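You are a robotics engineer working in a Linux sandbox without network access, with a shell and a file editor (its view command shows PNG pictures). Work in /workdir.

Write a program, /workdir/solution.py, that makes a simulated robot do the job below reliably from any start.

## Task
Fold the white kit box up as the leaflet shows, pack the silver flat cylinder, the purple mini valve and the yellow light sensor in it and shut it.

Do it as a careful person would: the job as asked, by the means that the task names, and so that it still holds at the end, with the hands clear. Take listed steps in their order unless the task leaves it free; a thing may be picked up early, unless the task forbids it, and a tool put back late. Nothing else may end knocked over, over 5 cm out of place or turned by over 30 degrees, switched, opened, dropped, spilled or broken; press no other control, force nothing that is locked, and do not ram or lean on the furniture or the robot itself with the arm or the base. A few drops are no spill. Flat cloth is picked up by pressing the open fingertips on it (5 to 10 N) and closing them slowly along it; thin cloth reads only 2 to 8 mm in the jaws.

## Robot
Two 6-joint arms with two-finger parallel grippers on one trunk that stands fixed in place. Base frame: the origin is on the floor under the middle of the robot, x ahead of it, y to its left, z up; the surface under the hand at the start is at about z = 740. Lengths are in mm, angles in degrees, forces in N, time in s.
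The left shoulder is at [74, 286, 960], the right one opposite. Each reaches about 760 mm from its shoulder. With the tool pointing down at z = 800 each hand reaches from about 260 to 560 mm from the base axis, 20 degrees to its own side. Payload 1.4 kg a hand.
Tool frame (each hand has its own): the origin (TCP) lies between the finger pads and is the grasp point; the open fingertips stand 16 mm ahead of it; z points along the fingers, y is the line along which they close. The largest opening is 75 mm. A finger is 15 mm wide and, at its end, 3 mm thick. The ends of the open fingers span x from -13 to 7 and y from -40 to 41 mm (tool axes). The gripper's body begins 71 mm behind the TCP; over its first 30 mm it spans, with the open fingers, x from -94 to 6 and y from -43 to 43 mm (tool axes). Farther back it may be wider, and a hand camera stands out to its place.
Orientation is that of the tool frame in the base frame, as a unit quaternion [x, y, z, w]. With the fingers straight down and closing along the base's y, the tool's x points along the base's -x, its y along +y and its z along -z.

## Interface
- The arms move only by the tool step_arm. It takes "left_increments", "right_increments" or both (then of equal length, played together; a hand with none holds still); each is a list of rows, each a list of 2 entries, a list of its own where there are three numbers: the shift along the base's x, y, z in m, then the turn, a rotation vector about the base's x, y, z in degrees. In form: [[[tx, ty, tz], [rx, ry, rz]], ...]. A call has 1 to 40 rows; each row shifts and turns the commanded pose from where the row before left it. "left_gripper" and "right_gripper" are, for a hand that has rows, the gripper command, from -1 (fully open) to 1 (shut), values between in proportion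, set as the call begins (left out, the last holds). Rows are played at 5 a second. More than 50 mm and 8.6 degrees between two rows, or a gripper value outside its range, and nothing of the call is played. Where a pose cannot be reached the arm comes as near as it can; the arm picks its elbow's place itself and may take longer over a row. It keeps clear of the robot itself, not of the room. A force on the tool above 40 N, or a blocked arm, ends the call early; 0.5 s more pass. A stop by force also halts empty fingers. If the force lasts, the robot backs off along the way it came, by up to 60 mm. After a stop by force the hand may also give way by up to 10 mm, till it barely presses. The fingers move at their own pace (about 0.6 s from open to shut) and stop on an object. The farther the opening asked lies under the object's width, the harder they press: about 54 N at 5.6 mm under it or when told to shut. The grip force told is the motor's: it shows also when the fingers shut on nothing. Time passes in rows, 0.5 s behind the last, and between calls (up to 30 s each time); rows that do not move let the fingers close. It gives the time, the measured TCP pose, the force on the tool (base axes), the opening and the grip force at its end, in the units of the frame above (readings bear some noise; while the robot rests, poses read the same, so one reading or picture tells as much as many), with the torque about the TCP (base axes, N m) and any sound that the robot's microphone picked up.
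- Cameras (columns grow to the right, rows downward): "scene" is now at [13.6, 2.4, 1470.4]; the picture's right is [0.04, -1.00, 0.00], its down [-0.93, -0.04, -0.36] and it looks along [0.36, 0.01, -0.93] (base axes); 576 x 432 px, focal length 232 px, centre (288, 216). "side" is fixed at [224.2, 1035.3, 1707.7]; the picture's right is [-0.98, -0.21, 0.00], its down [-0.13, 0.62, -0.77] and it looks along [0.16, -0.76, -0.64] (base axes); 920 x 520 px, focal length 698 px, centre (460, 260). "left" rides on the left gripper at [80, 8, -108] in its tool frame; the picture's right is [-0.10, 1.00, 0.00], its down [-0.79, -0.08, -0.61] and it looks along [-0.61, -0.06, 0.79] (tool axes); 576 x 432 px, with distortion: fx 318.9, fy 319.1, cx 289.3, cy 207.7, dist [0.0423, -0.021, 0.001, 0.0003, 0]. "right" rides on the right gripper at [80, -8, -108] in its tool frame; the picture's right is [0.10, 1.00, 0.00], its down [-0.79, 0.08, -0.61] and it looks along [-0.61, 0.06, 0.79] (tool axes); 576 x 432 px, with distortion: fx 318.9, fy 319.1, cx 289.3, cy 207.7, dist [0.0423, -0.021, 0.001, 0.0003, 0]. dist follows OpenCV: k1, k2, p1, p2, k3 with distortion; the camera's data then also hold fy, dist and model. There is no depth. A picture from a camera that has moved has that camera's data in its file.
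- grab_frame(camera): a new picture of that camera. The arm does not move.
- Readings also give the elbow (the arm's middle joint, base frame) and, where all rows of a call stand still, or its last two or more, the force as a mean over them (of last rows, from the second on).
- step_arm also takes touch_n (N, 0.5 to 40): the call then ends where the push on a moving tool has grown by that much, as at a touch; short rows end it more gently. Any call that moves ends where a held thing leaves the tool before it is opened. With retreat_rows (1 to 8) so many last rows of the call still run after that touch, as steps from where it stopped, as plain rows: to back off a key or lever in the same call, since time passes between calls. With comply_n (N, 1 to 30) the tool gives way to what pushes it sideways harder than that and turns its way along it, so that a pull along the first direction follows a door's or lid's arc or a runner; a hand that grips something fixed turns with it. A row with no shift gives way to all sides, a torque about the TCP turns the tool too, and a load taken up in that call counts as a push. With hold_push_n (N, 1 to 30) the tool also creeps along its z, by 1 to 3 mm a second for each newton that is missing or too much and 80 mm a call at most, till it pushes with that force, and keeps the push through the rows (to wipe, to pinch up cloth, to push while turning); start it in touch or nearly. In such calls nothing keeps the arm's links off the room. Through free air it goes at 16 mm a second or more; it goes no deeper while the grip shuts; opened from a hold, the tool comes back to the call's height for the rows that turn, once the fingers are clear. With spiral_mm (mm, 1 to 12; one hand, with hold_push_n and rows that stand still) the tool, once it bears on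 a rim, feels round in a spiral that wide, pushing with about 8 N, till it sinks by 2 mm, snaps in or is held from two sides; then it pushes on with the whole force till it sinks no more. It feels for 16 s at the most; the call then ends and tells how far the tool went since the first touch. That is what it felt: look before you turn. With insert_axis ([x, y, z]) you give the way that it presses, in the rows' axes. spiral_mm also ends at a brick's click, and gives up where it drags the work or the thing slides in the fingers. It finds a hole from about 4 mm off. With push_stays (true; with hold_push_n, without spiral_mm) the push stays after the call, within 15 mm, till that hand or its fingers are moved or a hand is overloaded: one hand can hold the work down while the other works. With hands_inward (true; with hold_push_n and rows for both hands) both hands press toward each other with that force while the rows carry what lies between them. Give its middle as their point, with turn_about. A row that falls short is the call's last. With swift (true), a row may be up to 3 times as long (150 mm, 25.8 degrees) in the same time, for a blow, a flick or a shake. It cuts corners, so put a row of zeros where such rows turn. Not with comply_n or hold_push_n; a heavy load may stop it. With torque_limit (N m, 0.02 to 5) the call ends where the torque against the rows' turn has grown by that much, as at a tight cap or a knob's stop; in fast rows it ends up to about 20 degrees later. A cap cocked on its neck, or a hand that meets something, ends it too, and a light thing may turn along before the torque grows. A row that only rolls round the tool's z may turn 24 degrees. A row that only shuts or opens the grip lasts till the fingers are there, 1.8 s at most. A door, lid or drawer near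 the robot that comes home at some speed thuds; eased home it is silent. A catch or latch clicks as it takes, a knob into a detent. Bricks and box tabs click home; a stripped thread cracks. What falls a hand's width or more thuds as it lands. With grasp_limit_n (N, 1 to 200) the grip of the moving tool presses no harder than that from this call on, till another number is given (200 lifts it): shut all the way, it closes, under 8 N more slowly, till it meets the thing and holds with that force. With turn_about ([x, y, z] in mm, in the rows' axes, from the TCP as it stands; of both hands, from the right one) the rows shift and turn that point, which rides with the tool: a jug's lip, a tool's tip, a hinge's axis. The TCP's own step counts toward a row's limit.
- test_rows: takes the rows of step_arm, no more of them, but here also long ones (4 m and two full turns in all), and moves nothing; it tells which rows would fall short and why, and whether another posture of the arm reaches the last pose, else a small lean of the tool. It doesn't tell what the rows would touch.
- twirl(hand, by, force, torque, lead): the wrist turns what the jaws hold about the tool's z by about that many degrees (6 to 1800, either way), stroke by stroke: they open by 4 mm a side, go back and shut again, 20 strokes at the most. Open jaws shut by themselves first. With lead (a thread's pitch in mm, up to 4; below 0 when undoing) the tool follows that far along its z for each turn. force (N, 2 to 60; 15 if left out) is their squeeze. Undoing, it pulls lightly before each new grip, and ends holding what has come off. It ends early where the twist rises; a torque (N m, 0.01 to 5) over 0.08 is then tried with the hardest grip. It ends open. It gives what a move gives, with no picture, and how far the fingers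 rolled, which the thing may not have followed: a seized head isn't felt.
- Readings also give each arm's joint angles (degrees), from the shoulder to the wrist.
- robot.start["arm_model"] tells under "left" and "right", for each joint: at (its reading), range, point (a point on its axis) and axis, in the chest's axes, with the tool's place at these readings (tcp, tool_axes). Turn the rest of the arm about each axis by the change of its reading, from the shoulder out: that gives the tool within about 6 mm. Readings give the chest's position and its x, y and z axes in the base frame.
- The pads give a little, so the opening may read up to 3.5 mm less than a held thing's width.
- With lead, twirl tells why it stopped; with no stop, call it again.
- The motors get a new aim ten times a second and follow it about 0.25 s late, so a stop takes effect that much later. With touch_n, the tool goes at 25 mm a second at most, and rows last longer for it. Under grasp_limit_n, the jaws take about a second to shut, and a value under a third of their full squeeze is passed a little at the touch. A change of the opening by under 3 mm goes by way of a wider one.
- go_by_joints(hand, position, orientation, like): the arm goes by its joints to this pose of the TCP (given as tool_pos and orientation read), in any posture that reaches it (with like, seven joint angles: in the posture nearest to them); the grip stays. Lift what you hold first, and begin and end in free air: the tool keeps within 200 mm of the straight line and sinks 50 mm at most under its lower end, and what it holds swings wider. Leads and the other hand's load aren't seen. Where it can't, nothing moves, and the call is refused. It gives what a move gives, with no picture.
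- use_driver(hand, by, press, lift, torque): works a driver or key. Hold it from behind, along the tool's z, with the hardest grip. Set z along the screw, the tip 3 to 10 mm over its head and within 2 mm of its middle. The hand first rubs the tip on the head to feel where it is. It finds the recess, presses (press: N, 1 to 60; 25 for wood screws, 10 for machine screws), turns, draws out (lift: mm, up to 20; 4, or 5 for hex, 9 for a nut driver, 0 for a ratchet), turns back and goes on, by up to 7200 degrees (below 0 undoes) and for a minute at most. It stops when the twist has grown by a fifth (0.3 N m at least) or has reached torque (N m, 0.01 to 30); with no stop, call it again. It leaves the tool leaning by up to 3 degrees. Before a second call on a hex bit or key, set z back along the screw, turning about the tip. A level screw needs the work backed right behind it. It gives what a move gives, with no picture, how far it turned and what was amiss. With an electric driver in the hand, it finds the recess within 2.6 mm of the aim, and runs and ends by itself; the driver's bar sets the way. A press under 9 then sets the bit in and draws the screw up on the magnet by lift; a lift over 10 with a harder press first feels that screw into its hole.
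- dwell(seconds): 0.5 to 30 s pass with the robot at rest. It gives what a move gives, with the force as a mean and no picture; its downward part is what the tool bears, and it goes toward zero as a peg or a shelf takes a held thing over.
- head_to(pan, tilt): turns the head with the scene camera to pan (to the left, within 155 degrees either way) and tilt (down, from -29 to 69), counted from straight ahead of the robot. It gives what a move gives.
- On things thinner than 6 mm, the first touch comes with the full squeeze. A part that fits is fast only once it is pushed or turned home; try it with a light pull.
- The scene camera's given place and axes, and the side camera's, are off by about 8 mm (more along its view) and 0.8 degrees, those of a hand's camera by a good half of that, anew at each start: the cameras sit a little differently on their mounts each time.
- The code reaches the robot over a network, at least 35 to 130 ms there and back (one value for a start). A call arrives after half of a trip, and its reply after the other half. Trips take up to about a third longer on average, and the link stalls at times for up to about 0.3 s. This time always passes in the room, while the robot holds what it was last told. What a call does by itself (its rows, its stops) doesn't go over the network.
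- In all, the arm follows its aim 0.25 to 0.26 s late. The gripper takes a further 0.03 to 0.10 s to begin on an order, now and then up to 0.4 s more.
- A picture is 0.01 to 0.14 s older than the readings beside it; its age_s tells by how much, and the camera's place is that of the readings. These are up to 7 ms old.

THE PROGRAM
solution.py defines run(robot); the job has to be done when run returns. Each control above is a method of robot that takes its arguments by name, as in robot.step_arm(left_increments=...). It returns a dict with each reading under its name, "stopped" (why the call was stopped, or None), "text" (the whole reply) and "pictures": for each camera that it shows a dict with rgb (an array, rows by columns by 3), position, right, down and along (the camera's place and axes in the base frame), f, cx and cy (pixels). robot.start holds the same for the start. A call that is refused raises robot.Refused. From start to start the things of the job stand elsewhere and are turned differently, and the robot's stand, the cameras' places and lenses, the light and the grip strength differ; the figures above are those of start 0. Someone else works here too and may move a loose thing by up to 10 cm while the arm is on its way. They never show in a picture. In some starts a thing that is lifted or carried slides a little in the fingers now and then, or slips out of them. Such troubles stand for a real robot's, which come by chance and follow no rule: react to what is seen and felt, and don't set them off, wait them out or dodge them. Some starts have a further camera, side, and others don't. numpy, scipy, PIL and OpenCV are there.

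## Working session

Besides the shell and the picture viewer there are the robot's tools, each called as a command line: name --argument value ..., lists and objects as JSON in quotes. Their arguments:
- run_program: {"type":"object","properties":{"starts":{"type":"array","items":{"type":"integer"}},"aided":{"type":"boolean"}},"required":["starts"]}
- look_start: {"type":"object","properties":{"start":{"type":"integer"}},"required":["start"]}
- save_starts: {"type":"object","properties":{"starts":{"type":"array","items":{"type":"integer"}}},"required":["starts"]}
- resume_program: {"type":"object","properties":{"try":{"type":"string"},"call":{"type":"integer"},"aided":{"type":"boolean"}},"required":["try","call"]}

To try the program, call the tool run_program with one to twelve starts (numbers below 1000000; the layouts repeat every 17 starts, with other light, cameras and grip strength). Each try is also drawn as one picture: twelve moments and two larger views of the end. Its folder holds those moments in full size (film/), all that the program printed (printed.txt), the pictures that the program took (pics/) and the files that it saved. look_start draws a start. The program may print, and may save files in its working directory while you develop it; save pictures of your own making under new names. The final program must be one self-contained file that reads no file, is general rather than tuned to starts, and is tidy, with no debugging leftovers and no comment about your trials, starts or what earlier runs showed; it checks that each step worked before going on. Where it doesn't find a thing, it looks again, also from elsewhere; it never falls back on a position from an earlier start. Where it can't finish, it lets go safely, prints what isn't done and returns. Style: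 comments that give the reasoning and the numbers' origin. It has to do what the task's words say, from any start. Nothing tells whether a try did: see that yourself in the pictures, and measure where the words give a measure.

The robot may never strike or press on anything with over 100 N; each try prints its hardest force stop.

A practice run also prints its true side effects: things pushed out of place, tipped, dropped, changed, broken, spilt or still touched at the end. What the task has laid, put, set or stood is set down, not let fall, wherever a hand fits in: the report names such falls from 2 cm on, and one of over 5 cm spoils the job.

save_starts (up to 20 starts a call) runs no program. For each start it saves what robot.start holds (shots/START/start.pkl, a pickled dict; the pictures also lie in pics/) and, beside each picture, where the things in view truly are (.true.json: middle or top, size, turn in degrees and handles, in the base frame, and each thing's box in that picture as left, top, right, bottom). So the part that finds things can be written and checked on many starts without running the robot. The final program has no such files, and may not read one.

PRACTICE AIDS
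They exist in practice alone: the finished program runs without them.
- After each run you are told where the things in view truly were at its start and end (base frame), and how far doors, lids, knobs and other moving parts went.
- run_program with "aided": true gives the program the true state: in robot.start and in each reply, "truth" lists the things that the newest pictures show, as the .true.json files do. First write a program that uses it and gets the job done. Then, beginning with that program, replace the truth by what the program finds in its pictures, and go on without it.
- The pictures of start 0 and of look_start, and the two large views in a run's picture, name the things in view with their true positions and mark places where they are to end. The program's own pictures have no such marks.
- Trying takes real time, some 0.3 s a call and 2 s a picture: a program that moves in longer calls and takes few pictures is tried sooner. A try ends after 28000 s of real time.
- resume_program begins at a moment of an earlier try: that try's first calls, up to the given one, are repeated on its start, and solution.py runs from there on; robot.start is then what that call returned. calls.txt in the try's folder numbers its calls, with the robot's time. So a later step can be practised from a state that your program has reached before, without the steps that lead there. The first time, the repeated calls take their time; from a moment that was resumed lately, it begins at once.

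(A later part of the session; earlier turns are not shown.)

run_program --starts '[63,64,65,66,67,68,69,70,71,72,73,74]' --aided true

```text
start 63: the program ran to its end; ended at 1313 s after 542 calls; force stops 0; side effects: none; picture: runs/067_start63/film.png
truly, at the start (base frame, mm): white kit box middle [368.0, -83.0, 741.0], turned 25.0 degrees; silver flat cylinder middle [475.0, 228.0, 749.0], turned 171.0 degrees; white kit box inside top [367.0, -82.0, 743.0], turned 25.0 degrees; purple mini valve middle [423.0, -385.0, 749.0], turned 94.0 degrees; yellow light sensor middle [324.0, -333.0, 749.0], turned 62.0 degrees; white kit box lid middle [280.0, 103.0, 741.0], turned to -0.0 degrees (shut 90.0, open 0.0); white kit box back wall middle [323.0, 12.0, 741.0], turned to -0.0 degrees (shut 90.0, open 0.0); white kit box left lid wing middle [183.0, 61.0, 741.0], turned to 0.0 degrees (shut 90.0, open 0.0); white kit box left front ear middle [309.0, -230.0, 741.0], turned to -0.0 degrees (shut 90.0, open 0.0); white kit box left back ear middle [219.0, -37.0, 741.0], turned to 0.0 degrees (shut 90.0, open 0.0); white kit box inner wall middle [436.0, -228.0, 741.0], turned to -0.0 degrees (shut 90.0, open 0.0); white kit box wall top middle [425.0, -204.0, 741.0], turned to -0.0 degrees (shut 90.0, open 0.0); white kit box right lid wing middle [374.0, 151.0, 741.0], turned to 0.0 degrees (shut 90.0, open 0.0); white kit box lid flap middle [239.0, 190.0, 741.0], turned to 0.0 degrees (shut 90.0, open 0.0); white kit box right back ear middle [428.0, 61.0, 741.0], turned to 0.0 degrees (shut 90.0, open 0.0); white kit box front wall middle [413.0, -179.0, 741.0], turned to -0.0 degrees (shut 90.0, open 0.0)
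truly, at the end (base frame, mm): white kit box middle [412.0, -102.0, 741.0], turned 16.0 degrees; silver flat cylinder middle [362.0, -92.0, 752.0], turned 106.0 degrees; white kit box inside top [411.0, -100.0, 743.0], turned 16.0 degrees; purple mini valve middle [453.0, -93.0, 752.0], turned 107.0 degrees; yellow light sensor middle [418.0, -94.0, 752.0], turned 97.0 degrees
truly, parts that move: white kit box lid turns from 90 (shut) to 0 (open) degrees: -0 at the start, -1.9 to 93.7 on the way, 93.7 at the end; white kit box back wall turns from 90 (shut) to 0 (open) degrees: -0 at the start, -0.6 to 90.6 on the way, 88.8 at the end; white kit box left lid wing turns from 90 (shut) to 0 (open) degrees: 0 at the start, 0 to 150.2 on the way, 89 at the end; white kit box left front ear turns from 90 (shut) to 0 (open) degrees: -0 at the start, -31.8 to 155.6 on the way, 89.6 at the end; white kit box left back ear turns from 90 (shut) to 0 (open) degrees: 0 at the start, -31.7 to 155.3 on the way, 89.5 at the end; white kit box inner wall turns from 90 (shut) to 0 (open) degrees: -0 at the start, -0 to 110.5 on the way, 96 at the end; white kit box wall top turns from 90 (shut) to 0 (open) degrees: -0 at the start, -0.1 to 98.5 on the way, 83.1 at the end; white kit box right lid wing turns from 90 (shut) to 0 (open) degrees: 0 at the start, -0.3 to 151.1 on the way, 89.4 at the end

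start 64: the program ran to its end; ended at 1344 s after 557 calls; force stops 0; side effects: none; picture: runs/067_start64/film.png
truly, at the start (base frame, mm): white kit box middle [363.0, -124.0, 741.0], turned -13.0 degrees; silver flat cylinder middle [399.0, 359.0, 749.0], turned 74.0 degrees; white kit box inside top [363.0, -122.0, 743.0], turned -13.0 degrees; purple mini valve middle [303.0, -345.0, 749.0], turned -53.0 degrees; yellow light sensor middle [538.0, -354.0, 749.0], turned 138.0 degrees; white kit box left back ear middle [274.0, 5.0, 741.0], turned to 0.0 degrees (shut 90.0, open 0.0); white kit box inner wall middle [327.0, -280.0, 741.0], turned to 0.0 degrees (shut 90.0, open 0.0); white kit box wall top middle [333.0, -254.0, 741.0], turned to -0.0 degrees (shut 90.0, open 0.0); white kit box front wall middle [339.0, -227.0, 741.0], turned to -0.0 degrees (shut 90.0, open 0.0); white kit box right front ear middle [451.0, -255.0, 741.0], turned to -0.0 degrees (shut 90.0, open 0.0); white kit box left lid wing middle [308.0, 104.0, 741.0], turned to 0.0 degrees (shut 90.0, open 0.0); white kit box left side middle [250.0, -98.0, 741.0], turned to 0.0 degrees (shut 90.0, open 0.0); white kit box back wall middle [387.0, -21.0, 741.0], turned to -0.0 degrees (shut 90.0, open 0.0); white kit box lid middle [410.0, 77.0, 741.0], turned to 0.0 degrees (shut 90.0, open 0.0); white kit box right side middle [476.0, -150.0, 741.0], turned to 0.0 degrees (shut 90.0, open 0.0); white kit box left front ear middle [226.0, -202.0, 741.0], turned to -0.0 degrees (shut 90.0, open 0.0)
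truly, at the end (base frame, mm): white kit box middle [409.0, -103.0, 741.0], turned 16.0 degrees; silver flat cylinder middle [364.0, -108.0, 752.0], turned -74.0 degrees; white kit box inside top [408.0, -102.0, 743.0], turned 16.0 degrees; purple mini valve middle [449.0, -86.0, 752.0], turned 106.0 degrees; yellow light sensor middle [418.0, -128.0, 752.0], turned -75.0 degrees
truly, parts that move: white kit box left back ear turns from 90 (shut) to 0 (open) degrees: 0 at the start, -26.7 to 155.1 on the way, 89.7 at the end; white kit box inner wall turns from 90 (shut) to 0 (open) degrees: 0 at the start, -0.6 to 110.3 on the way, 97.2 at the end; white kit box wall top turns from 90 (shut) to 0 (open) degrees: -0 at the start, -0.9 to 97.8 on the way, 81.8 at the end; white kit box front wall turns from 90 (shut) to 0 (open) degrees: -0 at the start, -0.1 to 90.5 on the way, 89.5 at the end; white kit box right front ear turns from 90 (shut) to 0 (open) degrees: -0 at the start, -26 to 154.1 on the way, 89.6 at the end; white kit box left lid wing turns from 90 (shut) to 0 (open) degrees: 0 at the start, 0 to 150.6 on the way, 89.1 at the end; white kit box left side turns from 90 (shut) to 0 (open) degrees: 0 at the start, 0 to 145.7 on the way, 89.7 at the end; white kit box back wall turns from 90 (shut) to 0 (open) degrees: -0 at the start, -0.9 to 90.6 on the way, 87.5 at the end

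start 65: the program ran to its end; ended at 1383 s after 566 calls; force stops 1, the hardest at 40 N; side effects: none; picture: runs/067_start65/film.png
truly, at the start (base frame, mm): white kit box middle [322.0, -9.0, 741.0], turned -138.0 degrees; silver flat cylinder middle [317.0, 239.0, 749.0], turned -30.0 degrees; white kit box inside top [323.0, -10.0, 743.0], turned -138.0 degrees; purple mini valve middle [470.0, -418.0, 749.0], turned -152.0 degrees; yellow light sensor middle [377.0, -485.0, 749.0], turned -18.0 degrees; white kit box front wall middle [251.0, 70.0, 741.0], turned to -0.0 degrees (shut 90.0, open 0.0); white kit box wall top middle [233.0, 90.0, 741.0], turned to -0.0 degrees (shut 90.0, open 0.0); white kit box inner wall middle [215.0, 110.0, 741.0], turned to 0.0 degrees (shut 90.0, open 0.0); white kit box right lid wing middle [385.0, -234.0, 741.0], turned to 0.0 degrees (shut 90.0, open 0.0); white kit box left front ear middle [335.0, 149.0, 741.0], turned to -0.0 degrees (shut 90.0, open 0.0); white kit box right front ear middle [164.0, -7.0, 741.0], turned to -0.0 degrees (shut 90.0, open 0.0); white kit box left side middle [408.0, 69.0, 741.0], turned to 0.0 degrees (shut 90.0, open 0.0); white kit box right side middle [237.0, -86.0, 741.0], turned to 0.0 degrees (shut 90.0, open 0.0); white kit box right back ear middle [307.0, -164.0, 741.0], turned to 0.0 degrees (shut 90.0, open 0.0); white kit box back wall middle [393.0, -87.0, 741.0], turned to -0.0 degrees (shut 90.0, open 0.0); white kit box lid flap middle [525.0, -232.0, 741.0], turned to 0.0 degrees (shut 90.0, open 0.0)
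truly, at the end (base frame, mm): white kit box middle [409.0, 111.0, 741.0], turned 163.0 degrees; silver flat cylinder middle [454.0, 115.0, 752.0], turned 73.0 degrees; white kit box inside top [409.0, 109.0, 743.0], turned 163.0 degrees; purple mini valve middle [364.0, 107.0, 752.0], turned -107.0 degrees; yellow light sensor middle [407.0, 120.0, 752.0], turned 73.0 degrees
truly, parts that move: white kit box front wall turns from 90 (shut) to 0 (open) degrees: -0 at the start, -0.1 to 90.7 on the way, 89.5 at the end; white kit box wall top turns from 90 (shut) to 0 (open) degrees: -0 at the start, -0.1 to 98.6 on the way, 81.1 at the end; white kit box inner wall turns from 90 (shut) to 0 (open) degrees: 0 at the start, -0.1 to 108.9 on the way, 98 at the end; white kit box right lid wing turns from 90 (shut) to 0 (open) degrees: 0 at the start, 0 to 151.2 on the way, 90.4 at the end; white kit box left front ear turns from 90 (shut) to 0 (open) degrees: -0 at the start, -14.2 to 154.4 on the way, 89.6 at the end; white kit box right front ear turns from 90 (shut) to 0 (open) degrees: -0 at the start, -27.2 to 155.2 on the way, 89.6 at the end; white kit box left side turns from 90 (shut) to 0 (open) degrees: 0 at the start, 0 to 141.4 on the way, 89.5 at the end; white kit box right side turns from 90 (shut) to 0 (open) degrees: 0 at the start, 0 to 145.9 on the way, 89.5 at the end

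start 66: the program ran to its end; ended at 1462 s after 607 calls; force stops 1, the hardest at 40 N; side effects: none; picture: runs/067_start66/film.png
truly, at the start (base frame, mm): white kit box middle [437.0, -46.0, 741.0], turned -165.0 degrees; silver flat cylinder middle [268.0, 185.0, 749.0], turned 145.0 degrees; white kit box inside top [437.0, -48.0, 743.0], turned -165.0 degrees; purple mini valve middle [398.0, -374.0, 749.0], turned 160.0 degrees; yellow light sensor middle [263.0, -436.0, 749.0], turned -113.0 degrees; white kit box right front ear middle [298.0, 29.0, 741.0], turned to -0.0 degrees (shut 90.0, open 0.0); white kit box right lid wing middle [387.0, -275.0, 741.0], turned to 0.0 degrees (shut 90.0, open 0.0); white kit box right side middle [325.0, -75.0, 741.0], turned to 0.0 degrees (shut 90.0, open 0.0); white kit box right back ear middle [351.0, -177.0, 741.0], turned to 0.0 degrees (shut 90.0, open 0.0); white kit box front wall middle [410.0, 57.0, 741.0], turned to -0.0 degrees (shut 90.0, open 0.0); white kit box wall top middle [403.0, 83.0, 741.0], turned to -0.0 degrees (shut 90.0, open 0.0); white kit box inner wall middle [396.0, 109.0, 741.0], turned to 0.0 degrees (shut 90.0, open 0.0); white kit box lid middle [488.0, -246.0, 741.0], turned to 0.0 degrees (shut 90.0, open 0.0); white kit box lid flap middle [512.0, -339.0, 741.0], turned to 0.0 degrees (shut 90.0, open 0.0); white kit box back wall middle [463.0, -148.0, 741.0], turned to -0.0 degrees (shut 90.0, open 0.0); white kit box left front ear middle [521.0, 87.0, 741.0], turned to -0.0 degrees (shut 90.0, open 0.0)
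truly, at the end (base frame, mm): white kit box middle [410.0, 106.0, 741.0], turned 163.0 degrees; silver flat cylinder middle [452.0, 99.0, 752.0], turned 73.0 degrees; white kit box inside top [410.0, 104.0, 743.0], turned 163.0 degrees; purple mini valve middle [368.0, 118.0, 752.0], turned -107.0 degrees; yellow light sensor middle [396.0, 82.0, 752.0], turned -105.0 degrees
truly, parts that move: white kit box right front ear turns from 90 (shut) to 0 (open) degrees: -0 at the start, -27.8 to 155.9 on the way, 89.6 at the end; white kit box right lid wing turns from 90 (shut) to 0 (open) degrees: 0 at the start, 0 to 150.9 on the way, 89.2 at the end; white kit box right side turns from 90 (shut) to 0 (open) degrees: 0 at the start, 0 to 146.1 on the way, 89.7 at the end; white kit box right back ear turns from 90 (shut) to 0 (open) degrees: 0 at the start, -27.8 to 155.1 on the way, 89.5 at the end; white kit box front wall turns from 90 (shut) to 0 (open) degrees: -0 at the start, -0 to 90.5 on the way, 89.4 at the end; white kit box wall top turns from 90 (shut) to 0 (open) degrees: -0 at the start, -0.2 to 97.7 on the way, 83.6 at the end; white kit box inner wall turns from 90 (shut) to 0 (open) degrees: 0 at the start, -0.1 to 108.2 on the way, 95.5 at the end; white kit box lid turns from 90 (shut) to 0 (open) degrees: 0 at the start, -1.8 to 94.9 on the way, 94.9 at the end

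start 67: the program ran to its end; ended at 1339 s after 546 calls; force stops 0; side effects: none; picture: runs/067_start67/film.png
truly, at the start (base frame, mm): white kit box middle [479.0, -164.0, 741.0], turned 7.0 degrees; silver flat cylinder middle [405.0, 323.0, 749.0], turned -18.0 degrees; white kit box inside top [479.0, -163.0, 743.0], turned 7.0 degrees; purple mini valve middle [364.0, -377.0, 749.0], turned 180.0 degrees; yellow light sensor middle [328.0, -501.0, 749.0], turned -94.0 degrees; white kit box left lid wing middle [350.0, 31.0, 741.0], turned to 0.0 degrees (shut 90.0, open 0.0); white kit box left back ear middle [352.0, -73.0, 741.0], turned to 0.0 degrees (shut 90.0, open 0.0); white kit box left side middle [364.0, -178.0, 741.0], turned to 0.0 degrees (shut 90.0, open 0.0); white kit box lid middle [455.0, 41.0, 741.0], turned to 0.0 degrees (shut 90.0, open 0.0); white kit box left front ear middle [377.0, -284.0, 741.0], turned to -0.0 degrees (shut 90.0, open 0.0); white kit box back wall middle [467.0, -59.0, 741.0], turned to -0.0 degrees (shut 90.0, open 0.0); white kit box lid flap middle [444.0, 136.0, 741.0], turned to 0.0 degrees (shut 90.0, open 0.0); white kit box front wall middle [491.0, -269.0, 741.0], turned to -0.0 degrees (shut 90.0, open 0.0); white kit box wall top middle [495.0, -296.0, 741.0], turned to -0.0 degrees (shut 90.0, open 0.0); white kit box inner wall middle [498.0, -323.0, 741.0], turned to 0.0 degrees (shut 90.0, open 0.0); white kit box right lid wing middle [559.0, 56.0, 741.0], turned to 0.0 degrees (shut 90.0, open 0.0)
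truly, at the end (base frame, mm): white kit box middle [410.0, -101.0, 741.0], turned 17.0 degrees; silver flat cylinder middle [370.0, -120.0, 752.0], turned -74.0 degrees; white kit box inside top [410.0, -100.0, 743.0], turned 17.0 degrees; purple mini valve middle [449.0, -88.0, 752.0], turned -73.0 degrees; yellow light sensor middle [410.0, -96.0, 752.0], turned 105.0 degrees
truly, parts that move: white kit box left lid wing turns from 90 (shut) to 0 (open) degrees: 0 at the start, 0 to 150.8 on the way, 89.2 at the end; white kit box left back ear turns from 90 (shut) to 0 (open) degrees: 0 at the start, -27.9 to 154.9 on the way, 89.7 at the end; white kit box left side turns from 90 (shut) to 0 (open) degrees: 0 at the start, 0 to 146.4 on the way, 89.5 at the end; white kit box lid turns from 90 (shut) to 0 (open) degrees: 0 at the start, -2 to 92.5 on the way, 92.5 at the end; white kit box left front ear turns from 90 (shut) to 0 (open) degrees: -0 at the start, -27.9 to 155 on the way, 89.6 at the end; white kit box back wall turns from 90 (shut) to 0 (open) degrees: -0 at the start, -0.6 to 90.5 on the way, 90.1 at the end; white kit box lid flap turns from 90 (shut) to 0 (open) degrees: 0 at the start, -50.7 to 114.7 on the way, 87.6 at the end; white kit box front wall turns from 90 (shut) to 0 (open) degrees: -0 at the start, -0.1 to 90.6 on the way, 89.4 at the end

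start 68: the program ran to its end; ended at 1307 s after 516 calls; force stops 0; side effects: none; picture: runs/067_start68/film.png
truly, at the start (base frame, mm): white kit box middle [336.0, -121.0, 741.0], turned -1.0 degrees; silver flat cylinder middle [525.0, 406.0, 749.0], turned 67.0 degrees; white kit box inside top [336.0, -119.0, 743.0], turned -1.0 degrees; purple mini valve middle [571.0, -339.0, 749.0], turned -53.0 degrees; yellow light sensor middle [548.0, -484.0, 749.0], turned 134.0 degrees; white kit box left back ear middle [223.0, -14.0, 741.0], turned to 0.0 degrees (shut 90.0, open 0.0); white kit box back wall middle [338.0, -15.0, 741.0], turned to -0.0 degrees (shut 90.0, open 0.0); white kit box left lid wing middle [234.0, 90.0, 741.0], turned to 0.0 degrees (shut 90.0, open 0.0); white kit box lid middle [340.0, 85.0, 741.0], turned to 0.0 degrees (shut 90.0, open 0.0); white kit box left side middle [221.0, -119.0, 741.0], turned to 0.0 degrees (shut 90.0, open 0.0); white kit box lid flap middle [341.0, 181.0, 741.0], turned to 0.0 degrees (shut 90.0, open 0.0); white kit box right back ear middle [453.0, -17.0, 741.0], turned to 0.0 degrees (shut 90.0, open 0.0); white kit box right lid wing middle [445.0, 87.0, 741.0], turned to 0.0 degrees (shut 90.0, open 0.0); white kit box right side middle [452.0, -123.0, 741.0], turned to 0.0 degrees (shut 90.0, open 0.0); white kit box left front ear middle [219.0, -227.0, 741.0], turned to -0.0 degrees (shut 90.0, open 0.0); white kit box front wall middle [335.0, -227.0, 741.0], turned to -0.0 degrees (shut 90.0, open 0.0)
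truly, at the end (base frame, mm): white kit box middle [412.0, -112.0, 741.0], turned 16.0 degrees; silver flat cylinder middle [368.0, -117.0, 752.0], turned -73.0 degrees; white kit box inside top [411.0, -110.0, 743.0], turned 16.0 degrees; purple mini valve middle [453.0, -100.0, 752.0], turned 106.0 degrees; yellow light sensor middle [415.0, -122.0, 752.0], turned -73.0 degrees
truly, parts that move: white kit box left back ear turns from 90 (shut) to 0 (open) degrees: 0 at the start, -28.3 to 155.3 on the way, 89.6 at the end; white kit box back wall turns from 90 (shut) to 0 (open) degrees: -0 at the start, -0.8 to 90.6 on the way, 90 at the end; white kit box left lid wing turns from 90 (shut) to 0 (open) degrees: 0 at the start, 0 to 151.3 on the way, 90.2 at the end; white kit box lid turns from 90 (shut) to 0 (open) degrees: 0 at the start, -1.6 to 92.6 on the way, 92.6 at the end; white kit box left side turns from 90 (shut) to 0 (open) degrees: 0 at the start, 0 to 146.8 on the way, 89.5 at the end; white kit box lid flap turns from 90 (shut) to 0 (open) degrees: 0 at the start, -51.3 to 115.8 on the way, 87.6 at the end; white kit box right back ear turns from 90 (shut) to 0 (open) degrees: 0 at the start, -14.1 to 155.2 on the way, 89.6 at the end; white kit box right lid wing turns from 90 (shut) to 0 (open) degrees: 0 at the start, -0.4 to 150.6 on the way, 89.7 at the end

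start 69: the program ran to its end; ended at 1434 s after 574 calls; force stops 0; side effects: none; picture: runs/067_start69/film.png
truly, at the start (base frame, mm): white kit box middle [361.0, -165.0, 741.0], turned 17.0 degrees; silver flat cylinder middle [340.0, 213.0, 749.0], turned -105.0 degrees; white kit box inside top [361.0, -163.0, 743.0], turned 17.0 degrees; purple mini valve middle [221.0, -440.0, 749.0], turned -33.0 degrees; yellow light sensor middle [432.0, -480.0, 749.0], turned 3.0 degrees; white kit box left front ear middle [282.0, -301.0, 741.0], turned to -0.0 degrees (shut 90.0, open 0.0); white kit box back wall middle [331.0, -63.0, 741.0], turned to -0.0 degrees (shut 90.0, open 0.0); white kit box lid middle [302.0, 33.0, 741.0], turned to 0.0 degrees (shut 90.0, open 0.0); white kit box left back ear middle [220.0, -97.0, 741.0], turned to 0.0 degrees (shut 90.0, open 0.0); white kit box left lid wing middle [200.0, 5.0, 741.0], turned to 0.0 degrees (shut 90.0, open 0.0); white kit box inner wall middle [408.0, -318.0, 741.0], turned to 0.0 degrees (shut 90.0, open 0.0); white kit box wall top middle [400.0, -292.0, 741.0], turned to -0.0 degrees (shut 90.0, open 0.0); white kit box front wall middle [392.0, -266.0, 741.0], turned to -0.0 degrees (shut 90.0, open 0.0); white kit box lid flap middle [274.0, 125.0, 741.0], turned to 0.0 degrees (shut 90.0, open 0.0); white kit box left side middle [251.0, -198.0, 741.0], turned to 0.0 degrees (shut 90.0, open 0.0); white kit box right lid wing middle [402.0, 66.0, 741.0], turned to 0.0 degrees (shut 90.0, open 0.0)
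truly, at the end (base frame, mm): white kit box middle [419.0, -104.0, 741.0], turned 16.0 degrees; silver flat cylinder middle [373.0, -126.0, 752.0], turned -74.0 degrees; white kit box inside top [419.0, -103.0, 743.0], turned 16.0 degrees; purple mini valve middle [464.0, -104.0, 752.0], turned 107.0 degrees; yellow light sensor middle [420.0, -115.0, 752.0], turned 101.0 degrees
truly, parts that move: white kit box left front ear turns from 90 (shut) to 0 (open) degrees: -0 at the start, -31.2 to 155.5 on the way, 89.6 at the end; white kit box back wall turns from 90 (shut) to 0 (open) degrees: -0 at the start, -0.7 to 90.6 on the way, 88 at the end; white kit box lid turns from 90 (shut) to 0 (open) degrees: 0 at the start, -2.3 to 94.6 on the way, 94.6 at the end; white kit box left back ear turns from 90 (shut) to 0 (open) degrees: 0 at the start, -31.2 to 155.4 on the way, 89.4 at the end; white kit box left lid wing turns from 90 (shut) to 0 (open) degrees: 0 at the start, 0 to 150.9 on the way, 90 at the end; white kit box inner wall turns from 90 (shut) to 0 (open) degrees: 0 at the start, 0 to 108.5 on the way, 96.1 at the end; white kit box wall top turns from 90 (shut) to 0 (open) degrees: -0 at the start, -0.1 to 98.2 on the way, 83 at the end; white kit box front wall turns from 90 (shut) to 0 (open) degrees: -0 at the start, -0.1 to 90.7 on the way, 89.4 at the end

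start 70: the program ran to its end; ended at 1407 s after 560 calls; force stops 0; side effects: none; picture: runs/067_start70/film.png
truly, at the start (base frame, mm): white kit box middle [390.0, -73.0, 741.0], turned -13.0 degrees; silver flat cylinder middle [456.0, 459.0, 749.0], turned -155.0 degrees; white kit box inside top [390.0, -72.0, 743.0], turned -13.0 degrees; purple mini valve middle [542.0, -310.0, 749.0], turned 167.0 degrees; yellow light sensor middle [410.0, -438.0, 749.0], turned -159.0 degrees; white kit box left back ear middle [301.0, 55.0, 741.0], turned to 0.0 degrees (shut 90.0, open 0.0); white kit box left side middle [277.0, -47.0, 741.0], turned to 0.0 degrees (shut 90.0, open 0.0); white kit box left lid wing middle [335.0, 154.0, 741.0], turned to 0.0 degrees (shut 90.0, open 0.0); white kit box back wall middle [414.0, 30.0, 741.0], turned to -0.0 degrees (shut 90.0, open 0.0); white kit box left front ear middle [253.0, -152.0, 741.0], turned to -0.0 degrees (shut 90.0, open 0.0); white kit box lid middle [437.0, 127.0, 741.0], turned to 0.0 degrees (shut 90.0, open 0.0); white kit box wall top middle [359.0, -203.0, 741.0], turned to -0.0 degrees (shut 90.0, open 0.0); white kit box inner wall middle [353.0, -229.0, 741.0], turned to 0.0 degrees (shut 90.0, open 0.0); white kit box front wall middle [366.0, -176.0, 741.0], turned to -0.0 degrees (shut 90.0, open 0.0); white kit box right back ear middle [526.0, 3.0, 741.0], turned to 0.0 degrees (shut 90.0, open 0.0); white kit box right side middle [502.0, -100.0, 741.0], turned to 0.0 degrees (shut 90.0, open 0.0)
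truly, at the end (base frame, mm): white kit box middle [407.0, -108.0, 741.0], turned 17.0 degrees; silver flat cylinder middle [359.0, -99.0, 752.0], turned 108.0 degrees; white kit box inside top [407.0, -107.0, 743.0], turned 17.0 degrees; purple mini valve middle [446.0, -92.0, 752.0], turned -72.0 degrees; yellow light sensor middle [412.0, -111.0, 752.0], turned -81.0 degrees
truly, parts that move: white kit box left back ear turns from 90 (shut) to 0 (open) degrees: 0 at the start, -24 to 155.2 on the way, 89.7 at the end; white kit box left side turns from 90 (shut) to 0 (open) degrees: 0 at the start, 0 to 144.7 on the way, 89.7 at the end; white kit box left lid wing turns from 90 (shut) to 0 (open) degrees: 0 at the start, 0 to 151.4 on the way, 90.4 at the end; white kit box back wall turns from 90 (shut) to 0 (open) degrees: -0 at the start, -0.7 to 90.6 on the way, 87.6 at the end; white kit box left front ear turns from 90 (shut) to 0 (open) degrees: -0 at the start, -24 to 155.3 on the way, 89.6 at the end; white kit box lid turns from 90 (shut) to 0 (open) degrees: 0 at the start, -1.8 to 95 on the way, 94.9 at the end; white kit box wall top turns from 90 (shut) to 0 (open) degrees: -0 at the start, -1.4 to 98.3 on the way, 83.4 at the end; white kit box inner wall turns from 90 (shut) to 0 (open) degrees: 0 at the start, -1 to 108.8 on the way, 95.7 at the end

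start 71: the program ran to its end; ended at 1303 s after 531 calls; force stops 0; side effects: none; picture: runs/067_start71/film.png
truly, at the start (base frame, mm): white kit box middle [457.0, -3.0, 741.0], turned -20.0 degrees; silver flat cylinder middle [665.0, 311.0, 749.0], turned 170.0 degrees; white kit box inside top [458.0, -2.0, 743.0], turned -20.0 degrees; purple mini valve middle [536.0, -342.0, 749.0], turned -178.0 degrees; yellow light sensor middle [480.0, -275.0, 749.0], turned -21.0 degrees; white kit box left lid wing middle [430.0, 230.0, 741.0], turned to 0.0 degrees (shut 90.0, open 0.0); white kit box left back ear middle [385.0, 135.0, 741.0], turned to 0.0 degrees (shut 90.0, open 0.0); white kit box lid flap middle [561.0, 281.0, 741.0], turned to 0.0 degrees (shut 90.0, open 0.0); white kit box lid middle [528.0, 190.0, 741.0], turned to 0.0 degrees (shut 90.0, open 0.0)
truly, at the end (base frame, mm): white kit box middle [410.0, -100.0, 741.0], turned 17.0 degrees; silver flat cylinder middle [364.0, -106.0, 752.0], turned 108.0 degrees; white kit box inside top [409.0, -98.0, 743.0], turned 17.0 degrees; purple mini valve middle [453.0, -94.0, 752.0], turned -74.0 degrees; yellow light sensor middle [413.0, -106.0, 752.0], turned 102.0 degrees
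truly, parts that move: white kit box left lid wing turns from 90 (shut) to 0 (open) degrees: 0 at the start, 0 to 151 on the way, 89.2 at the end; white kit box left back ear turns from 90 (shut) to 0 (open) degrees: 0 at the start, -25 to 155.4 on the way, 89.5 at the end; white kit box lid flap turns from 90 (shut) to 0 (open) degrees: 0 at the start, -51.4 to 114.4 on the way, 86.5 at the end; white kit box lid turns from 90 (shut) to 0 (open) degrees: 0 at the start, -1.3 to 93.5 on the way, 93.5 at the end; white kit box front wall turns from 90 (shut) to 0 (open) degrees: -0 at the start, -0.1 to 90.7 on the way, 89.4 at the end; white kit box wall top turns from 90 (shut) to 0 (open) degrees: -0 at the start, -0.1 to 98.4 on the way, 82.3 at the end; white kit box left side turns from 90 (shut) to 0 (open) degrees: 0 at the start, -0.7 to 145.1 on the way, 89.5 at the end; white kit box inner wall turns from 90 (shut) to 0 (open) degrees: 0 at the start, -0.1 to 110.2 on the way, 96.7 at the end

start 72: the program ran to its end; ended at 1269 s after 523 calls; force stops 0; side effects: none; picture: runs/067_start72/film.png
truly, at the start (base frame, mm): white kit box middle [324.0, -35.0, 741.0], turned -157.0 degrees; silver flat cylinder middle [293.0, 281.0, 749.0], turned -16.0 degrees; white kit box inside top [325.0, -37.0, 743.0], turned -157.0 degrees; purple mini valve middle [448.0, -438.0, 749.0], turned -86.0 degrees; yellow light sensor middle [474.0, -546.0, 749.0], turned -90.0 degrees; white kit box front wall middle [283.0, 62.0, 741.0], turned to -0.0 degrees (shut 90.0, open 0.0); white kit box wall top middle [272.0, 87.0, 741.0], turned to -0.0 degrees (shut 90.0, open 0.0); white kit box right side middle [218.0, -81.0, 741.0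], turned to 0.0 degrees (shut 90.0, open 0.0); white kit box right front ear middle [176.0, 18.0, 741.0], turned to -0.0 degrees (shut 90.0, open 0.0); white kit box inner wall middle [261.0, 112.0, 741.0], turned to 0.0 degrees (shut 90.0, open 0.0); white kit box left side middle [431.0, 11.0, 741.0], turned to 0.0 degrees (shut 90.0, open 0.0); white kit box left front ear middle [388.0, 109.0, 741.0], turned to -0.0 degrees (shut 90.0, open 0.0); white kit box back wall middle [366.0, -132.0, 741.0], turned to -0.0 degrees (shut 90.0, open 0.0); white kit box right back ear middle [260.0, -178.0, 741.0], turned to 0.0 degrees (shut 90.0, open 0.0); white kit box left back ear middle [472.0, -86.0, 741.0], turned to 0.0 degrees (shut 90.0, open 0.0); white kit box lid middle [406.0, -225.0, 741.0], turned to 0.0 degrees (shut 90.0, open 0.0)
truly, at the end (base frame, mm): white kit box middle [408.0, 98.0, 741.0], turned 162.0 degrees; silver flat cylinder middle [449.0, 89.0, 752.0], turned -108.0 degrees; white kit box inside top [407.0, 97.0, 743.0], turned 162.0 degrees; purple mini valve middle [361.0, 115.0, 752.0], turned 68.0 degrees; yellow light sensor middle [404.0, 103.0, 752.0], turned 73.0 degrees
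truly, parts that move: white kit box front wall turns from 90 (shut) to 0 (open) degrees: -0 at the start, -0.1 to 90.7 on the way, 89.4 at the end; white kit box wall top turns from 90 (shut) to 0 (open) degrees: -0 at the start, -0.1 to 98.4 on the way, 83.2 at the end; white kit box right side turns from 90 (shut) to 0 (open) degrees: 0 at the start, 0 to 147.4 on the way, 89.5 at the end; white kit box right front ear turns from 90 (shut) to 0 (open) degrees: -0 at the start, -31 to 154.9 on the way, 89.6 at the end; white kit box inner wall turns from 90 (shut) to 0 (open) degrees: 0 at the start, 0 to 110.1 on the way, 95.9 at the end; white kit box left side turns from 90 (shut) to 0 (open) degrees: 0 at the start, 0 to 141.4 on the way, 89.5 at the end; white kit box left front ear turns from 90 (shut) to 0 (open) degrees: -0 at the start, -14.3 to 154.8 on the way, 89.6 at the end; white kit box back wall turns from 90 (shut) to 0 (open) degrees: -0 at the start, -0.6 to 90.6 on the way, 90.1 at the end

start 73: the program ran to its end; ended at 1324 s after 538 calls; force stops 0; side effects: none; picture: runs/067_start73/film.png
truly, at the start (base frame, mm): white kit box middle [493.0, -190.0, 741.0], turned -17.0 degrees; silver flat cylinder middle [338.0, 274.0, 749.0], turned -35.0 degrees; white kit box inside top [493.0, -188.0, 743.0], turned -17.0 degrees; purple mini valve middle [569.0, -447.0, 749.0], turned -62.0 degrees; yellow light sensor middle [373.0, -406.0, 749.0], turned -100.0 degrees; white kit box left back ear middle [412.0, -56.0, 741.0], turned to 0.0 degrees (shut 90.0, open 0.0); white kit box left front ear middle [351.0, -260.0, 741.0], turned to -0.0 degrees (shut 90.0, open 0.0); white kit box left lid wing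 middle [452.0, 41.0, 741.0], turned to 0.0 degrees (shut 90.0, open 0.0); white kit box left side middle [382.0, -157.0, 741.0], turned to 0.0 degrees (shut 90.0, open 0.0); white kit box wall top middle [455.0, -318.0, 741.0], turned to -0.0 degrees (shut 90.0, open 0.0); white kit box inner wall middle [447.0, -343.0, 741.0], turned to 0.0 degrees (shut 90.0, open 0.0); white kit box front wall middle [463.0, -291.0, 741.0], turned to -0.0 degrees (shut 90.0, open 0.0); white kit box back wall middle [523.0, -89.0, 741.0], turned to -0.0 degrees (shut 90.0, open 0.0); white kit box lid middle [552.0, 8.0, 741.0], turned to 0.0 degrees (shut 90.0, open 0.0); white kit box lid flap middle [579.0, 100.0, 741.0], turned to 0.0 degrees (shut 90.0, open 0.0); white kit box right front ear middle [573.0, -326.0, 741.0], turned to -0.0 degrees (shut 90.0, open 0.0)
truly, at the end (base frame, mm): white kit box middle [415.0, -102.0, 741.0], turned 18.0 degrees; silver flat cylinder middle [376.0, -123.0, 752.0], turned -72.0 degrees; white kit box inside top [414.0, -101.0, 743.0], turned 18.0 degrees; purple mini valve middle [455.0, -89.0, 752.0], turned 107.0 degrees; yellow light sensor middle [419.0, -106.0, 752.0], turned -73.0 degrees
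truly, parts that move: white kit box left back ear turns from 90 (shut) to 0 (open) degrees: 0 at the start, -26.1 to 155.3 on the way, 90.4 at the end; white kit box left front ear turns from 90 (shut) to 0 (open) degrees: -0 at the start, -26.1 to 156 on the way, 89.6 at the end; white kit box left lid wing turns from 90 (shut) to 0 (open) degrees: 0 at the start, 0 to 150.8 on the way, 89.1 at the end; white kit box left side turns from 90 (shut) to 0 (open) degrees: 0 at the start, 0 to 145.5 on the way, 89.6 at the end; white kit box wall top turns from 90 (shut) to 0 (open) degrees: -0 at the start, -0.1 to 98.5 on the way, 82.8 at the end; white kit box inner wall turns from 90 (shut) to 0 (open) degrees: 0 at the start, -0.1 to 109 on the way, 96.2 at the end; white kit box front wall turns from 90 (shut) to 0 (open) degrees: -0 at the start, -0.1 to 90.7 on the way, 89.4 at the end; white kit box back wall turns from 90 (shut) to 0 (open) degrees: -0 at the start, -0.6 to 90.5 on the way, 88.2 at the end

start 74: the program ran to its end; ended at 1444 s after 595 calls; force stops 0; side effects: none; picture: runs/067_start74/film.png
truly, at the start (base frame, mm): white kit box middle [300.0, -13.0, 741.0], turned -24.0 degrees; silver flat cylinder middle [227.0, 378.0, 749.0], turned -116.0 degrees; white kit box inside top [301.0, -11.0, 743.0], turned -24.0 degrees; purple mini valve middle [503.0, -236.0, 749.0], turned -118.0 degrees; yellow light sensor middle [327.0, -366.0, 749.0], turned 58.0 degrees; white kit box right front ear middle [362.0, -158.0, 741.0], turned to -0.0 degrees (shut 90.0, open 0.0); white kit box back wall middle [343.0, 84.0, 741.0], turned to -0.0 degrees (shut 90.0, open 0.0); white kit box inner wall middle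 [235.0, -159.0, 741.0], turned to 0.0 degrees (shut 90.0, open 0.0); white kit box wall top middle [246.0, -135.0, 741.0], turned to -0.0 degrees (shut 90.0, open 0.0); white kit box left back ear middle [238.0, 130.0, 741.0], turned to 0.0 degrees (shut 90.0, open 0.0); white kit box front wall middle [257.0, -110.0, 741.0], turned to -0.0 degrees (shut 90.0, open 0.0); white kit box lid middle [384.0, 175.0, 741.0], turned to 0.0 degrees (shut 90.0, open 0.0); white kit box left lid wing middle [289.0, 221.0, 741.0], turned to 0.0 degrees (shut 90.0, open 0.0); white kit box left side middle [195.0, 34.0, 741.0], turned to 0.0 degrees (shut 90.0, open 0.0); white kit box right back ear middle [449.0, 36.0, 741.0], turned to 0.0 degrees (shut 90.0, open 0.0); white kit box right side middle [406.0, -60.0, 741.0], turned to 0.0 degrees (shut 90.0, open 0.0)
truly, at the end (base frame, mm): white kit box middle [417.0, -104.0, 741.0], turned 17.0 degrees; silver flat cylinder middle [366.0, -96.0, 752.0], turned 106.0 degrees; white kit box inside top [417.0, -102.0, 743.0], turned 17.0 degrees; purple mini valve middle [456.0, -94.0, 752.0], turned -73.0 degrees; yellow light sensor middle [423.0, -111.0, 752.0], turned 100.0 degrees
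truly, parts that move: white kit box right front ear turns from 90 (shut) to 0 (open) degrees: -0 at the start, -16.9 to 154.5 on the way, 89.6 at the end; white kit box back wall turns from 90 (shut) to 0 (open) degrees: -0 at the start, -0.7 to 90.5 on the way, 87.6 at the end; white kit box inner wall turns from 90 (shut) to 0 (open) degrees: 0 at the start, -0.2 to 109.5 on the way, 98.7 at the end; white kit box wall top turns from 90 (shut) to 0 (open) degrees: -0 at the start, -0.1 to 98.1 on the way, 80.4 at the end; white kit box left back ear turns from 90 (shut) to 0 (open) degrees: 0 at the start, -25.9 to 154.4 on the way, 89.7 at the end; white kit box front wall turns from 90 (shut) to 0 (open) degrees: -0 at the start, -0.1 to 90.7 on the way, 89.5 at the end; white kit box lid turns from 90 (shut) to 0 (open) degrees: 0 at the start, -2.1 to 94.9 on the way, 94.9 at the end; white kit box left lid wing turns from 90 (shut) to 0 (open) degrees: 0 at the start, 0 to 151 on the way, 89.3 at the end
```

```bash
cd /workdir; cat > ends <<'E'
#!/bin/bash
# ends RUN: setbacks, failed steps and the last known lid angles
for d in /workdir/runs/$1*; do echo "$(basename $d): $(grep -h '^FAILED' $d/log.txt | awk '{printf "%s ", $2}') | back $(grep -o ' back=[0-9-]* \| back=[0-9-]*$' $d/log.txt | tail -1) $(grep -o ' lid=[0-9-]* \| lid=[0-9-]*$' $d/log.txt | tail -1) $(grep -o ' flap=[0-9-]* \| flap=[0-9-]*$' $d/log.txt | tail -1) $(grep -h '^Not\|Error' $d/log.txt)"; awk '/^STEP/{s=$2" "$3} /^Beginning/{print "    " s, substr($0,26,90)}' $d/log.txt; done
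E
chmod +x ends; ./ends 067; grep -c "left the tool" runs/067*/log.txt
```

```text
067_start63: 2 2  | back  back=89   lid=94   flap=86 
067_start64: 2 2 6  | back  back=88   lid=95  flap=85  
067_start65: 2 3 25  | back  back=90   lid=92   flap=88 
    24 pack['silver stopped in row 4 (left hand): the force on the tool passed its limit at 40 N (the readings
067_start66: 2 2 3 9  | back  back=88   lid=94  flap=85  
    14 loosen_front stopped in row 5 (left hand): the force on the tool passed its limit at 40 N (the readings
067_start67: 2 2  | back  back=90   lid=92   flap=88 
067_start68: 22  | back  back=90   lid=92   flap=88 
067_start69: 2 25  | back  back=88  lid=95  flap=85 
    25 shut an arm fell short of its pose.
    25 shut an arm fell short of its pose.
067_start70: 2 3 3 3 14  | back  back=88   lid=95  flap=85  
067_start71: 2 3  | back  back=88   lid=93   flap=87 
    23 pack['yellow the jaws missed the yellow light sensor.
067_start72: 2  | back  back=90   lid=92   flap=88 
067_start73: 2 3  | back  back=88   lid=94   flap=86 
067_start74: 2 3 6 24  | back  back=88   lid=95  flap=85  
    16 roll_front stopped in row 4 (left hand): the arm was blocked; the commanded pose is now the measured 
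runs/067_start63/log.txt:1
runs/067_start64/log.txt:1
runs/067_start65/log.txt:1
runs/067_start66/log.txt:2
runs/067_start67/log.txt:1
runs/067_start68/log.txt:0
runs/067_start69/log.txt:2
runs/067_start70/log.txt:0
runs/067_start71/log.txt:1
runs/067_start72/log.txt:2
runs/067_start73/log.txt:1
runs/067_start74/log.txt:1
```

```bash
cd /workdir && for r in 63 64 65 66 67 68 69 70 71 72 73 74; do echo "=== $r"; awk -v a=25 -v b=25 '/^STEP/{on=($2>=a && $2<=b)} on' runs/067_start$r/log.txt | grep "tuck_flap:[0-9]* r\[\|shut:[0-9]* r\[\|pin:[0-9]* r\[\|LOOK" | sed 's/shut\/[a-z_]*:[0-9]*//; s/front_ear[-+]=[0-9]*//g; s/back_ear[-+]=[0-9]*//g; s/\(box\|cylinder\|valve\|sensor\)=([^)]*)//g; s/d \[.*\] err//' | awk '/g6[01]/{n++} n>0' | grep -A30 "F\[-\?[0-9] \(7\|8\|9\|10\|11\) " | grep -v "e\[.*g0 *$" | head -9 | cut -c1-110; done
```

```text
=== 63
 521  r[-2 -53 83] e[-2 8 -1] F[0 7 -2] g61     back=85 flap=115 lid=73
 522  r[-2 -58 60] e[-2 7 2] F[0 8 -2] g61  lid=81 
 523  r[-2 -58 60] e[0 3 2] F[-1 1 -9] g61  flap=112
 524  r[-1 -2 69] e[0 -5 2] F[0 -1 -4] g75     back=89 flap=95 lid=79
 525  r[-1 -3 59] e[0 -5 -2] F[0 -1 -3] g75 flap=92 lid=86
 526  r[-1 -4 48] e[1 -7 -3] F[0 1 -6] g75 lid=94 flap=86
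 527  r[-2 0 120] e[-1 -2 0] F[0 0 1] g75 wing+=89
 534 LOOK scene  [-0.1 -3.7 0.1] back=92(None) flap=90(None) lid=90(None) 147/345 
 542 LOOK scene  [0.3 -6.1 0.2] back=87(None) flap=95(None) lid=84(None) 186/400 
=== 64
 534  r[-1 -56 82] e[-1 3 -2] F[0 8 -1] g61    back=85 flap=111 lid=75  
 535  r[-1 -60 61] e[-1 2 2] F[0 9 -4] g61     lid=82 wing+=89
 536  r[-1 -61 57] e[0 2 -1] F[0 2 -2] g61 flap=106 lid=84
 537  r[-2 -10 62] e[-1 -8 -4] F[0 -1 -4] g75     back=88 flap=91 lid=86
 538  r[-3 -10 58] e[-2 -9 -3] F[0 0 -3] g75 lid=89
 539  r[-2 -13 46] e[-2 -11 -5] F[0 1 -5] g75 flap=85 lid=95
 540  r[-2 -7 117] e[-1 -5 -3] F[0 0 1] g75 
 547 LOOK scene  [1.9 -4. -0.1] back=86(None) flap=96(None) lid=81(None) 268/428 
 557 LOOK scene  [1.3 -0.5 0.1] back=93(None) flap=95(None) lid=81(None) 165/317 
=== 65
 529  r[-1 -55 81] e[-1 4 -3] F[0 8 -1] g61    back=87 flap=115
 530  r[0 -58 62] e[0 4 3] F[0 9 -4] g61 lid=78
 531  r[-1 -58 62] e[0 3 4] F[0 1 -8] g61 
 532  r[-1 0 66] e[0 -2 -1] F[0 -2 -4] g75     back=90 flap=97
 533  r[-2 0 58] e[-1 -3 -3] F[0 -1 -2] g75 lid=84 flap=95
 534  r[-1 -1 46] e[0 -4 -5] F[0 0 -5] g75 lid=92 flap=88
 535  r[-4 0 117] e[-3 -2 -3] F[0 0 2] g75 
 542 LOOK scene  [3.8 -3.6 -0.9] back=88(None) flap=90(None) lid=96(None) 196/401 
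 549  r[-7 -45 44] e[-7 0 1] F[1 0 -14] g0 side+=90
=== 66
 583  r[-1 -58 80] e[-1 2 -4] F[1 9 1] g60    back=85 flap=112 lid=75 
 584  r[-1 -60 61] e[-1 2 2] F[0 9 -4] g60    lid=81 wing+=89
 585  r[-1 -60 60] e[0 3 2] F[0 1 -5] g61 flap=110
 586  r[0 -4 64] e[0 -4 -3] F[0 -2 0] g75    back=88 flap=93 lid=84
 587  r[-1 -6 55] e[0 -6 -6] F[0 -1 -2] g75 flap=89 lid=90
 588  r[-1 -8 48] e[0 -7 -3] F[0 1 -6] g75 flap=85 lid=94
 589  r[-2 -3 115] e[-1 -2 -5] F[0 0 1] g75 
 596 LOOK scene  [3.3 -1.8 0.2] back=82(None) flap=95(None) lid=81(None) 235/383 
 607 LOOK scene  [3.3 -2. 0.1] back=82(None) flap=95(None) lid=81(None) 235/383 
=== 67
 523  r[-1 -54 82] e[-1 4 -2] F[1 8 0] g61     back=85 flap=115 lid=73  
 524  r[-1 -58 63] e[-1 4 4] F[0 9 -5] g61    lid=80 wing+=89
 525  r[0 -57 63] e[0 4 5] F[0 1 -9] g61  flap=113
 526  r[1 0 66] e[1 -4 -1] F[0 -2 -2] g75     back=90 flap=96
 527  r[1 0 59] e[0 -3 -2] F[0 -1 -3] g75 flap=94 lid=85
 528  r[1 -2 49] e[1 -5 -2] F[0 1 -7] g75 lid=92 flap=88
 529  r[0 2 118] e[0 -2 -2] F[0 0 0] g75 wing-=89
 536 LOOK scene  [1. -1. -0.6] back=95(None) flap=95(None) lid=78(None) 164/276 
 546 LOOK scene  [2.9 -4.4 -1.2] back=90(None) flap=88(None) lid=95(None) 209/385 
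=== 68
 494  r[2 -55 83] e[2 6 -1] F[0 8 -3] g61    back=86 flap=116 lid=72
 495  r[2 -59 63] e[2 6 4] F[0 9 -6] g61 lid=80  
 496  r[2 -59 66] e[0 3 8] F[1 2 -6] g61 lid=78
 497  r[3 -2 64] e[0 -4 -3] F[0 -2 -1] g75     back=90 flap=96 lid=80
 498  r[3 -6 59] e[1 -7 -2] F[0 0 -6] g75 flap=94 lid=85
 499  r[3 -7 48] e[1 -9 -3] F[0 1 -8] g75 lid=92 flap=88
 500  r[4 -2 117] e[1 -4 -3] F[0 0 -1] g75 
 507 LOOK scene  [5.1 -2.1 0.3] back=87(None) flap=96(None) lid=84(None) 253/442 
 516 LOOK scene  [5.3 -0.9 0.1] back=89(None) flap=88(None) lid=95(None) 181/391 
=== 69
 491  r[0 -56 81] e[0 6 -3] F[0 8 0] g61   back=86 flap=114 lid=72
 492  r[0 -59 62] e[0 5 3] F[0 9 -5] g61 lid=80
 493  r[-1 -59 63] e[0 3 5] F[0 2 -8] g62 
 494  r[1 1 68] e[1 -1 1] F[0 -2 -3] g75     back=90 flap=97 lid=78
 495  r[0 -1 57] e[1 -3 -4] F[0 -1 -3] g75     lid=86 flap=93
 496  r[0 -2 48] e[1 -3 -3] F[0 0 -6] g75 lid=93 flap=87
 497  r[-1 -1 117] e[-1 -3 -3] F[0 1 1] g75 
 504 LOOK scene  [1.4 -1.5 -0. ] back=91(None) flap=88(None) lid=94(None) 209/386 
 512 LOOK scene  [-0.1 0.8 0.2] back=86(None) flap=64(None) lid=29(None) 189/414 
=== 70
 536  r[0 -58 84] e[0 2 0] F[0 8 -2] g61     back=88 flap=111 lid=72
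 537  r[0 -62 59] e[0 1 1] F[0 10 -4] g61 flap=109 lid=82
 538  r[0 -63 57] e[-1 2 -1] F[0 2 -2] g61 flap=106
 539  r[-2 -9 63] e[-1 -5 -4] F[1 -2 0] g75     flap=92 lid=86
 540  r[-3 -9 57] e[-2 -6 -4] F[0 -1 -4] g75  flap=90 lid=89  
 541  r[-2 -12 46] e[-1 -8 -5] F[0 1 -7] g75  flap=85 lid=95
 542  r[-1 -8 116] e[-1 -4 -4] F[0 0 1] g75 
 549 LOOK scene  [5.6 -3.8 -0.4] back=88(None) flap=88(None) lid=98(None) 197/399 
 560 LOOK scene  [5.7 -3.5 -0.3] back=87(None) flap=88(None) lid=92(None) 216/394 
=== 71
 509  r[-4 -54 84] e[-4 6 0] F[0 8 -2] g60  back=85 flap=114 
 510  r[-4 -59 61] e[-4 4 2] F[0 9 -2] g60     lid=81
 511  r[-4 -58 64] e[1 3 6] F[0 2 -6] g60 flap=112
 512  r[-5 3 68] e[-2 1 1] F[0 -3 -2] g75  back=88 flap=93
 513  r[-6 -1 59] e[-2 -3 -2] F[0 -1 -2] g75  lid=86
 514  r[-5 -4 47] e[-1 -6 -4] F[0 1 -5] g74 lid=93 flap=87
 515  r[-7 0 119] e[-3 -2 -1] F[0 0 1] g75 wing+=89
 522 LOOK scene  [-0.7 -11.6 -1.8] back=88(None) flap=88(None) lid=94(None) 235/393 
 526  r[-6 -47 44] e[-6 -2 -9] F[0 0 -5] g0 side+=90
=== 72
 502  r[-1 -52 83] e[-1 9 -1] F[0 7 -3] g61     back=85 flap=116 lid=72  
 503  r[-1 -57 62] e[-1 8 3] F[0 8 -4] g60    lid=80
 504  r[-1 -57 62] e[1 2 4] F[-1 2 -14] g61  flap=114
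 505  r[0 1 67] e[0 -2 0] F[0 -1 -4] g75     back=90 flap=96
 506  r[-1 1 59] e[0 -2 -2] F[0 -1 -3] g75 lid=85 flap=94
 507  r[-1 0 47] e[0 -4 -4] F[0 1 -5] g75 lid=92 flap=88
 508  r[-2 2 118] e[-1 -1 -2] F[0 0 0] g75 
 515 LOOK scene  [0. -5.4 -1.2] back=93(None) flap=88(None) lid=93(None) 200/390 
 519  r[-4 -47 46] e[-4 -2 2] F[0 0 -15] g0 side-=90
=== 73
 512  r[1 -54 82] e[1 8 -2] F[0 7 -4] g61     back=86 flap=115
 513  r[1 -57 62] e[1 8 3] F[0 8 -4] g61 lid=80  
 514  r[1 -57 67] e[0 4 9] F[0 2 -12] g61 lid=78
 515  r[2 5 64] e[1 1 -3] F[0 -3 -2] g75 back=90 flap=101 lid=80
 516  r[2 8 66] e[0 4 5] F[0 -2 -8] g75 lid=78 flap=97
 517  r[2 10 63] e[0 6 12] F[0 0 -16] g75  back=86 lid=84 flap=95
 518  r[3 9 62] e[1 5 11] F[-1 1 -21] g75 
 519  r[3 10 57] e[1 5 6] F[0 0 -21] g75   lid=88 flap=90
 520  r[1 7 116] e[-1 3 -4] F[0 0 1] g75 back=88  lid=94 flap=86
=== 74
 571  r[-3 -54 81] e[-3 4 -3] F[0 8 -1] g61     back=85 flap=112 lid=74  
 572  r[-3 -58 60] e[-3 3 1] F[0 9 -2] g61     lid=82 wing-=89
 573  r[-2 -58 58] e[0 3 0] F[0 1 -5] g61  flap=109
 574  r[-5 -2 63] e[-2 -4 -4] F[1 -4 5] g75     back=88 flap=92 lid=85
 575  r[-5 -4 57] e[-3 -5 -4] F[0 -1 -1] g75 flap=90 lid=89
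 576  r[-4 -7 46] e[-2 -9 -5] F[0 1 -5] g75 flap=85 lid=95
 577  r[-5 2 117] e[-3 0 -3] F[0 0 2] g75 
 584 LOOK scene  [1.9 -5.3 -0.8] back=88(None) flap=95(None) lid=83(None) 210/384 
 595 LOOK scene  [1.8 -5.5 -0.9] back=89(None) flap=95(None) lid=83(None) 213/386 
```

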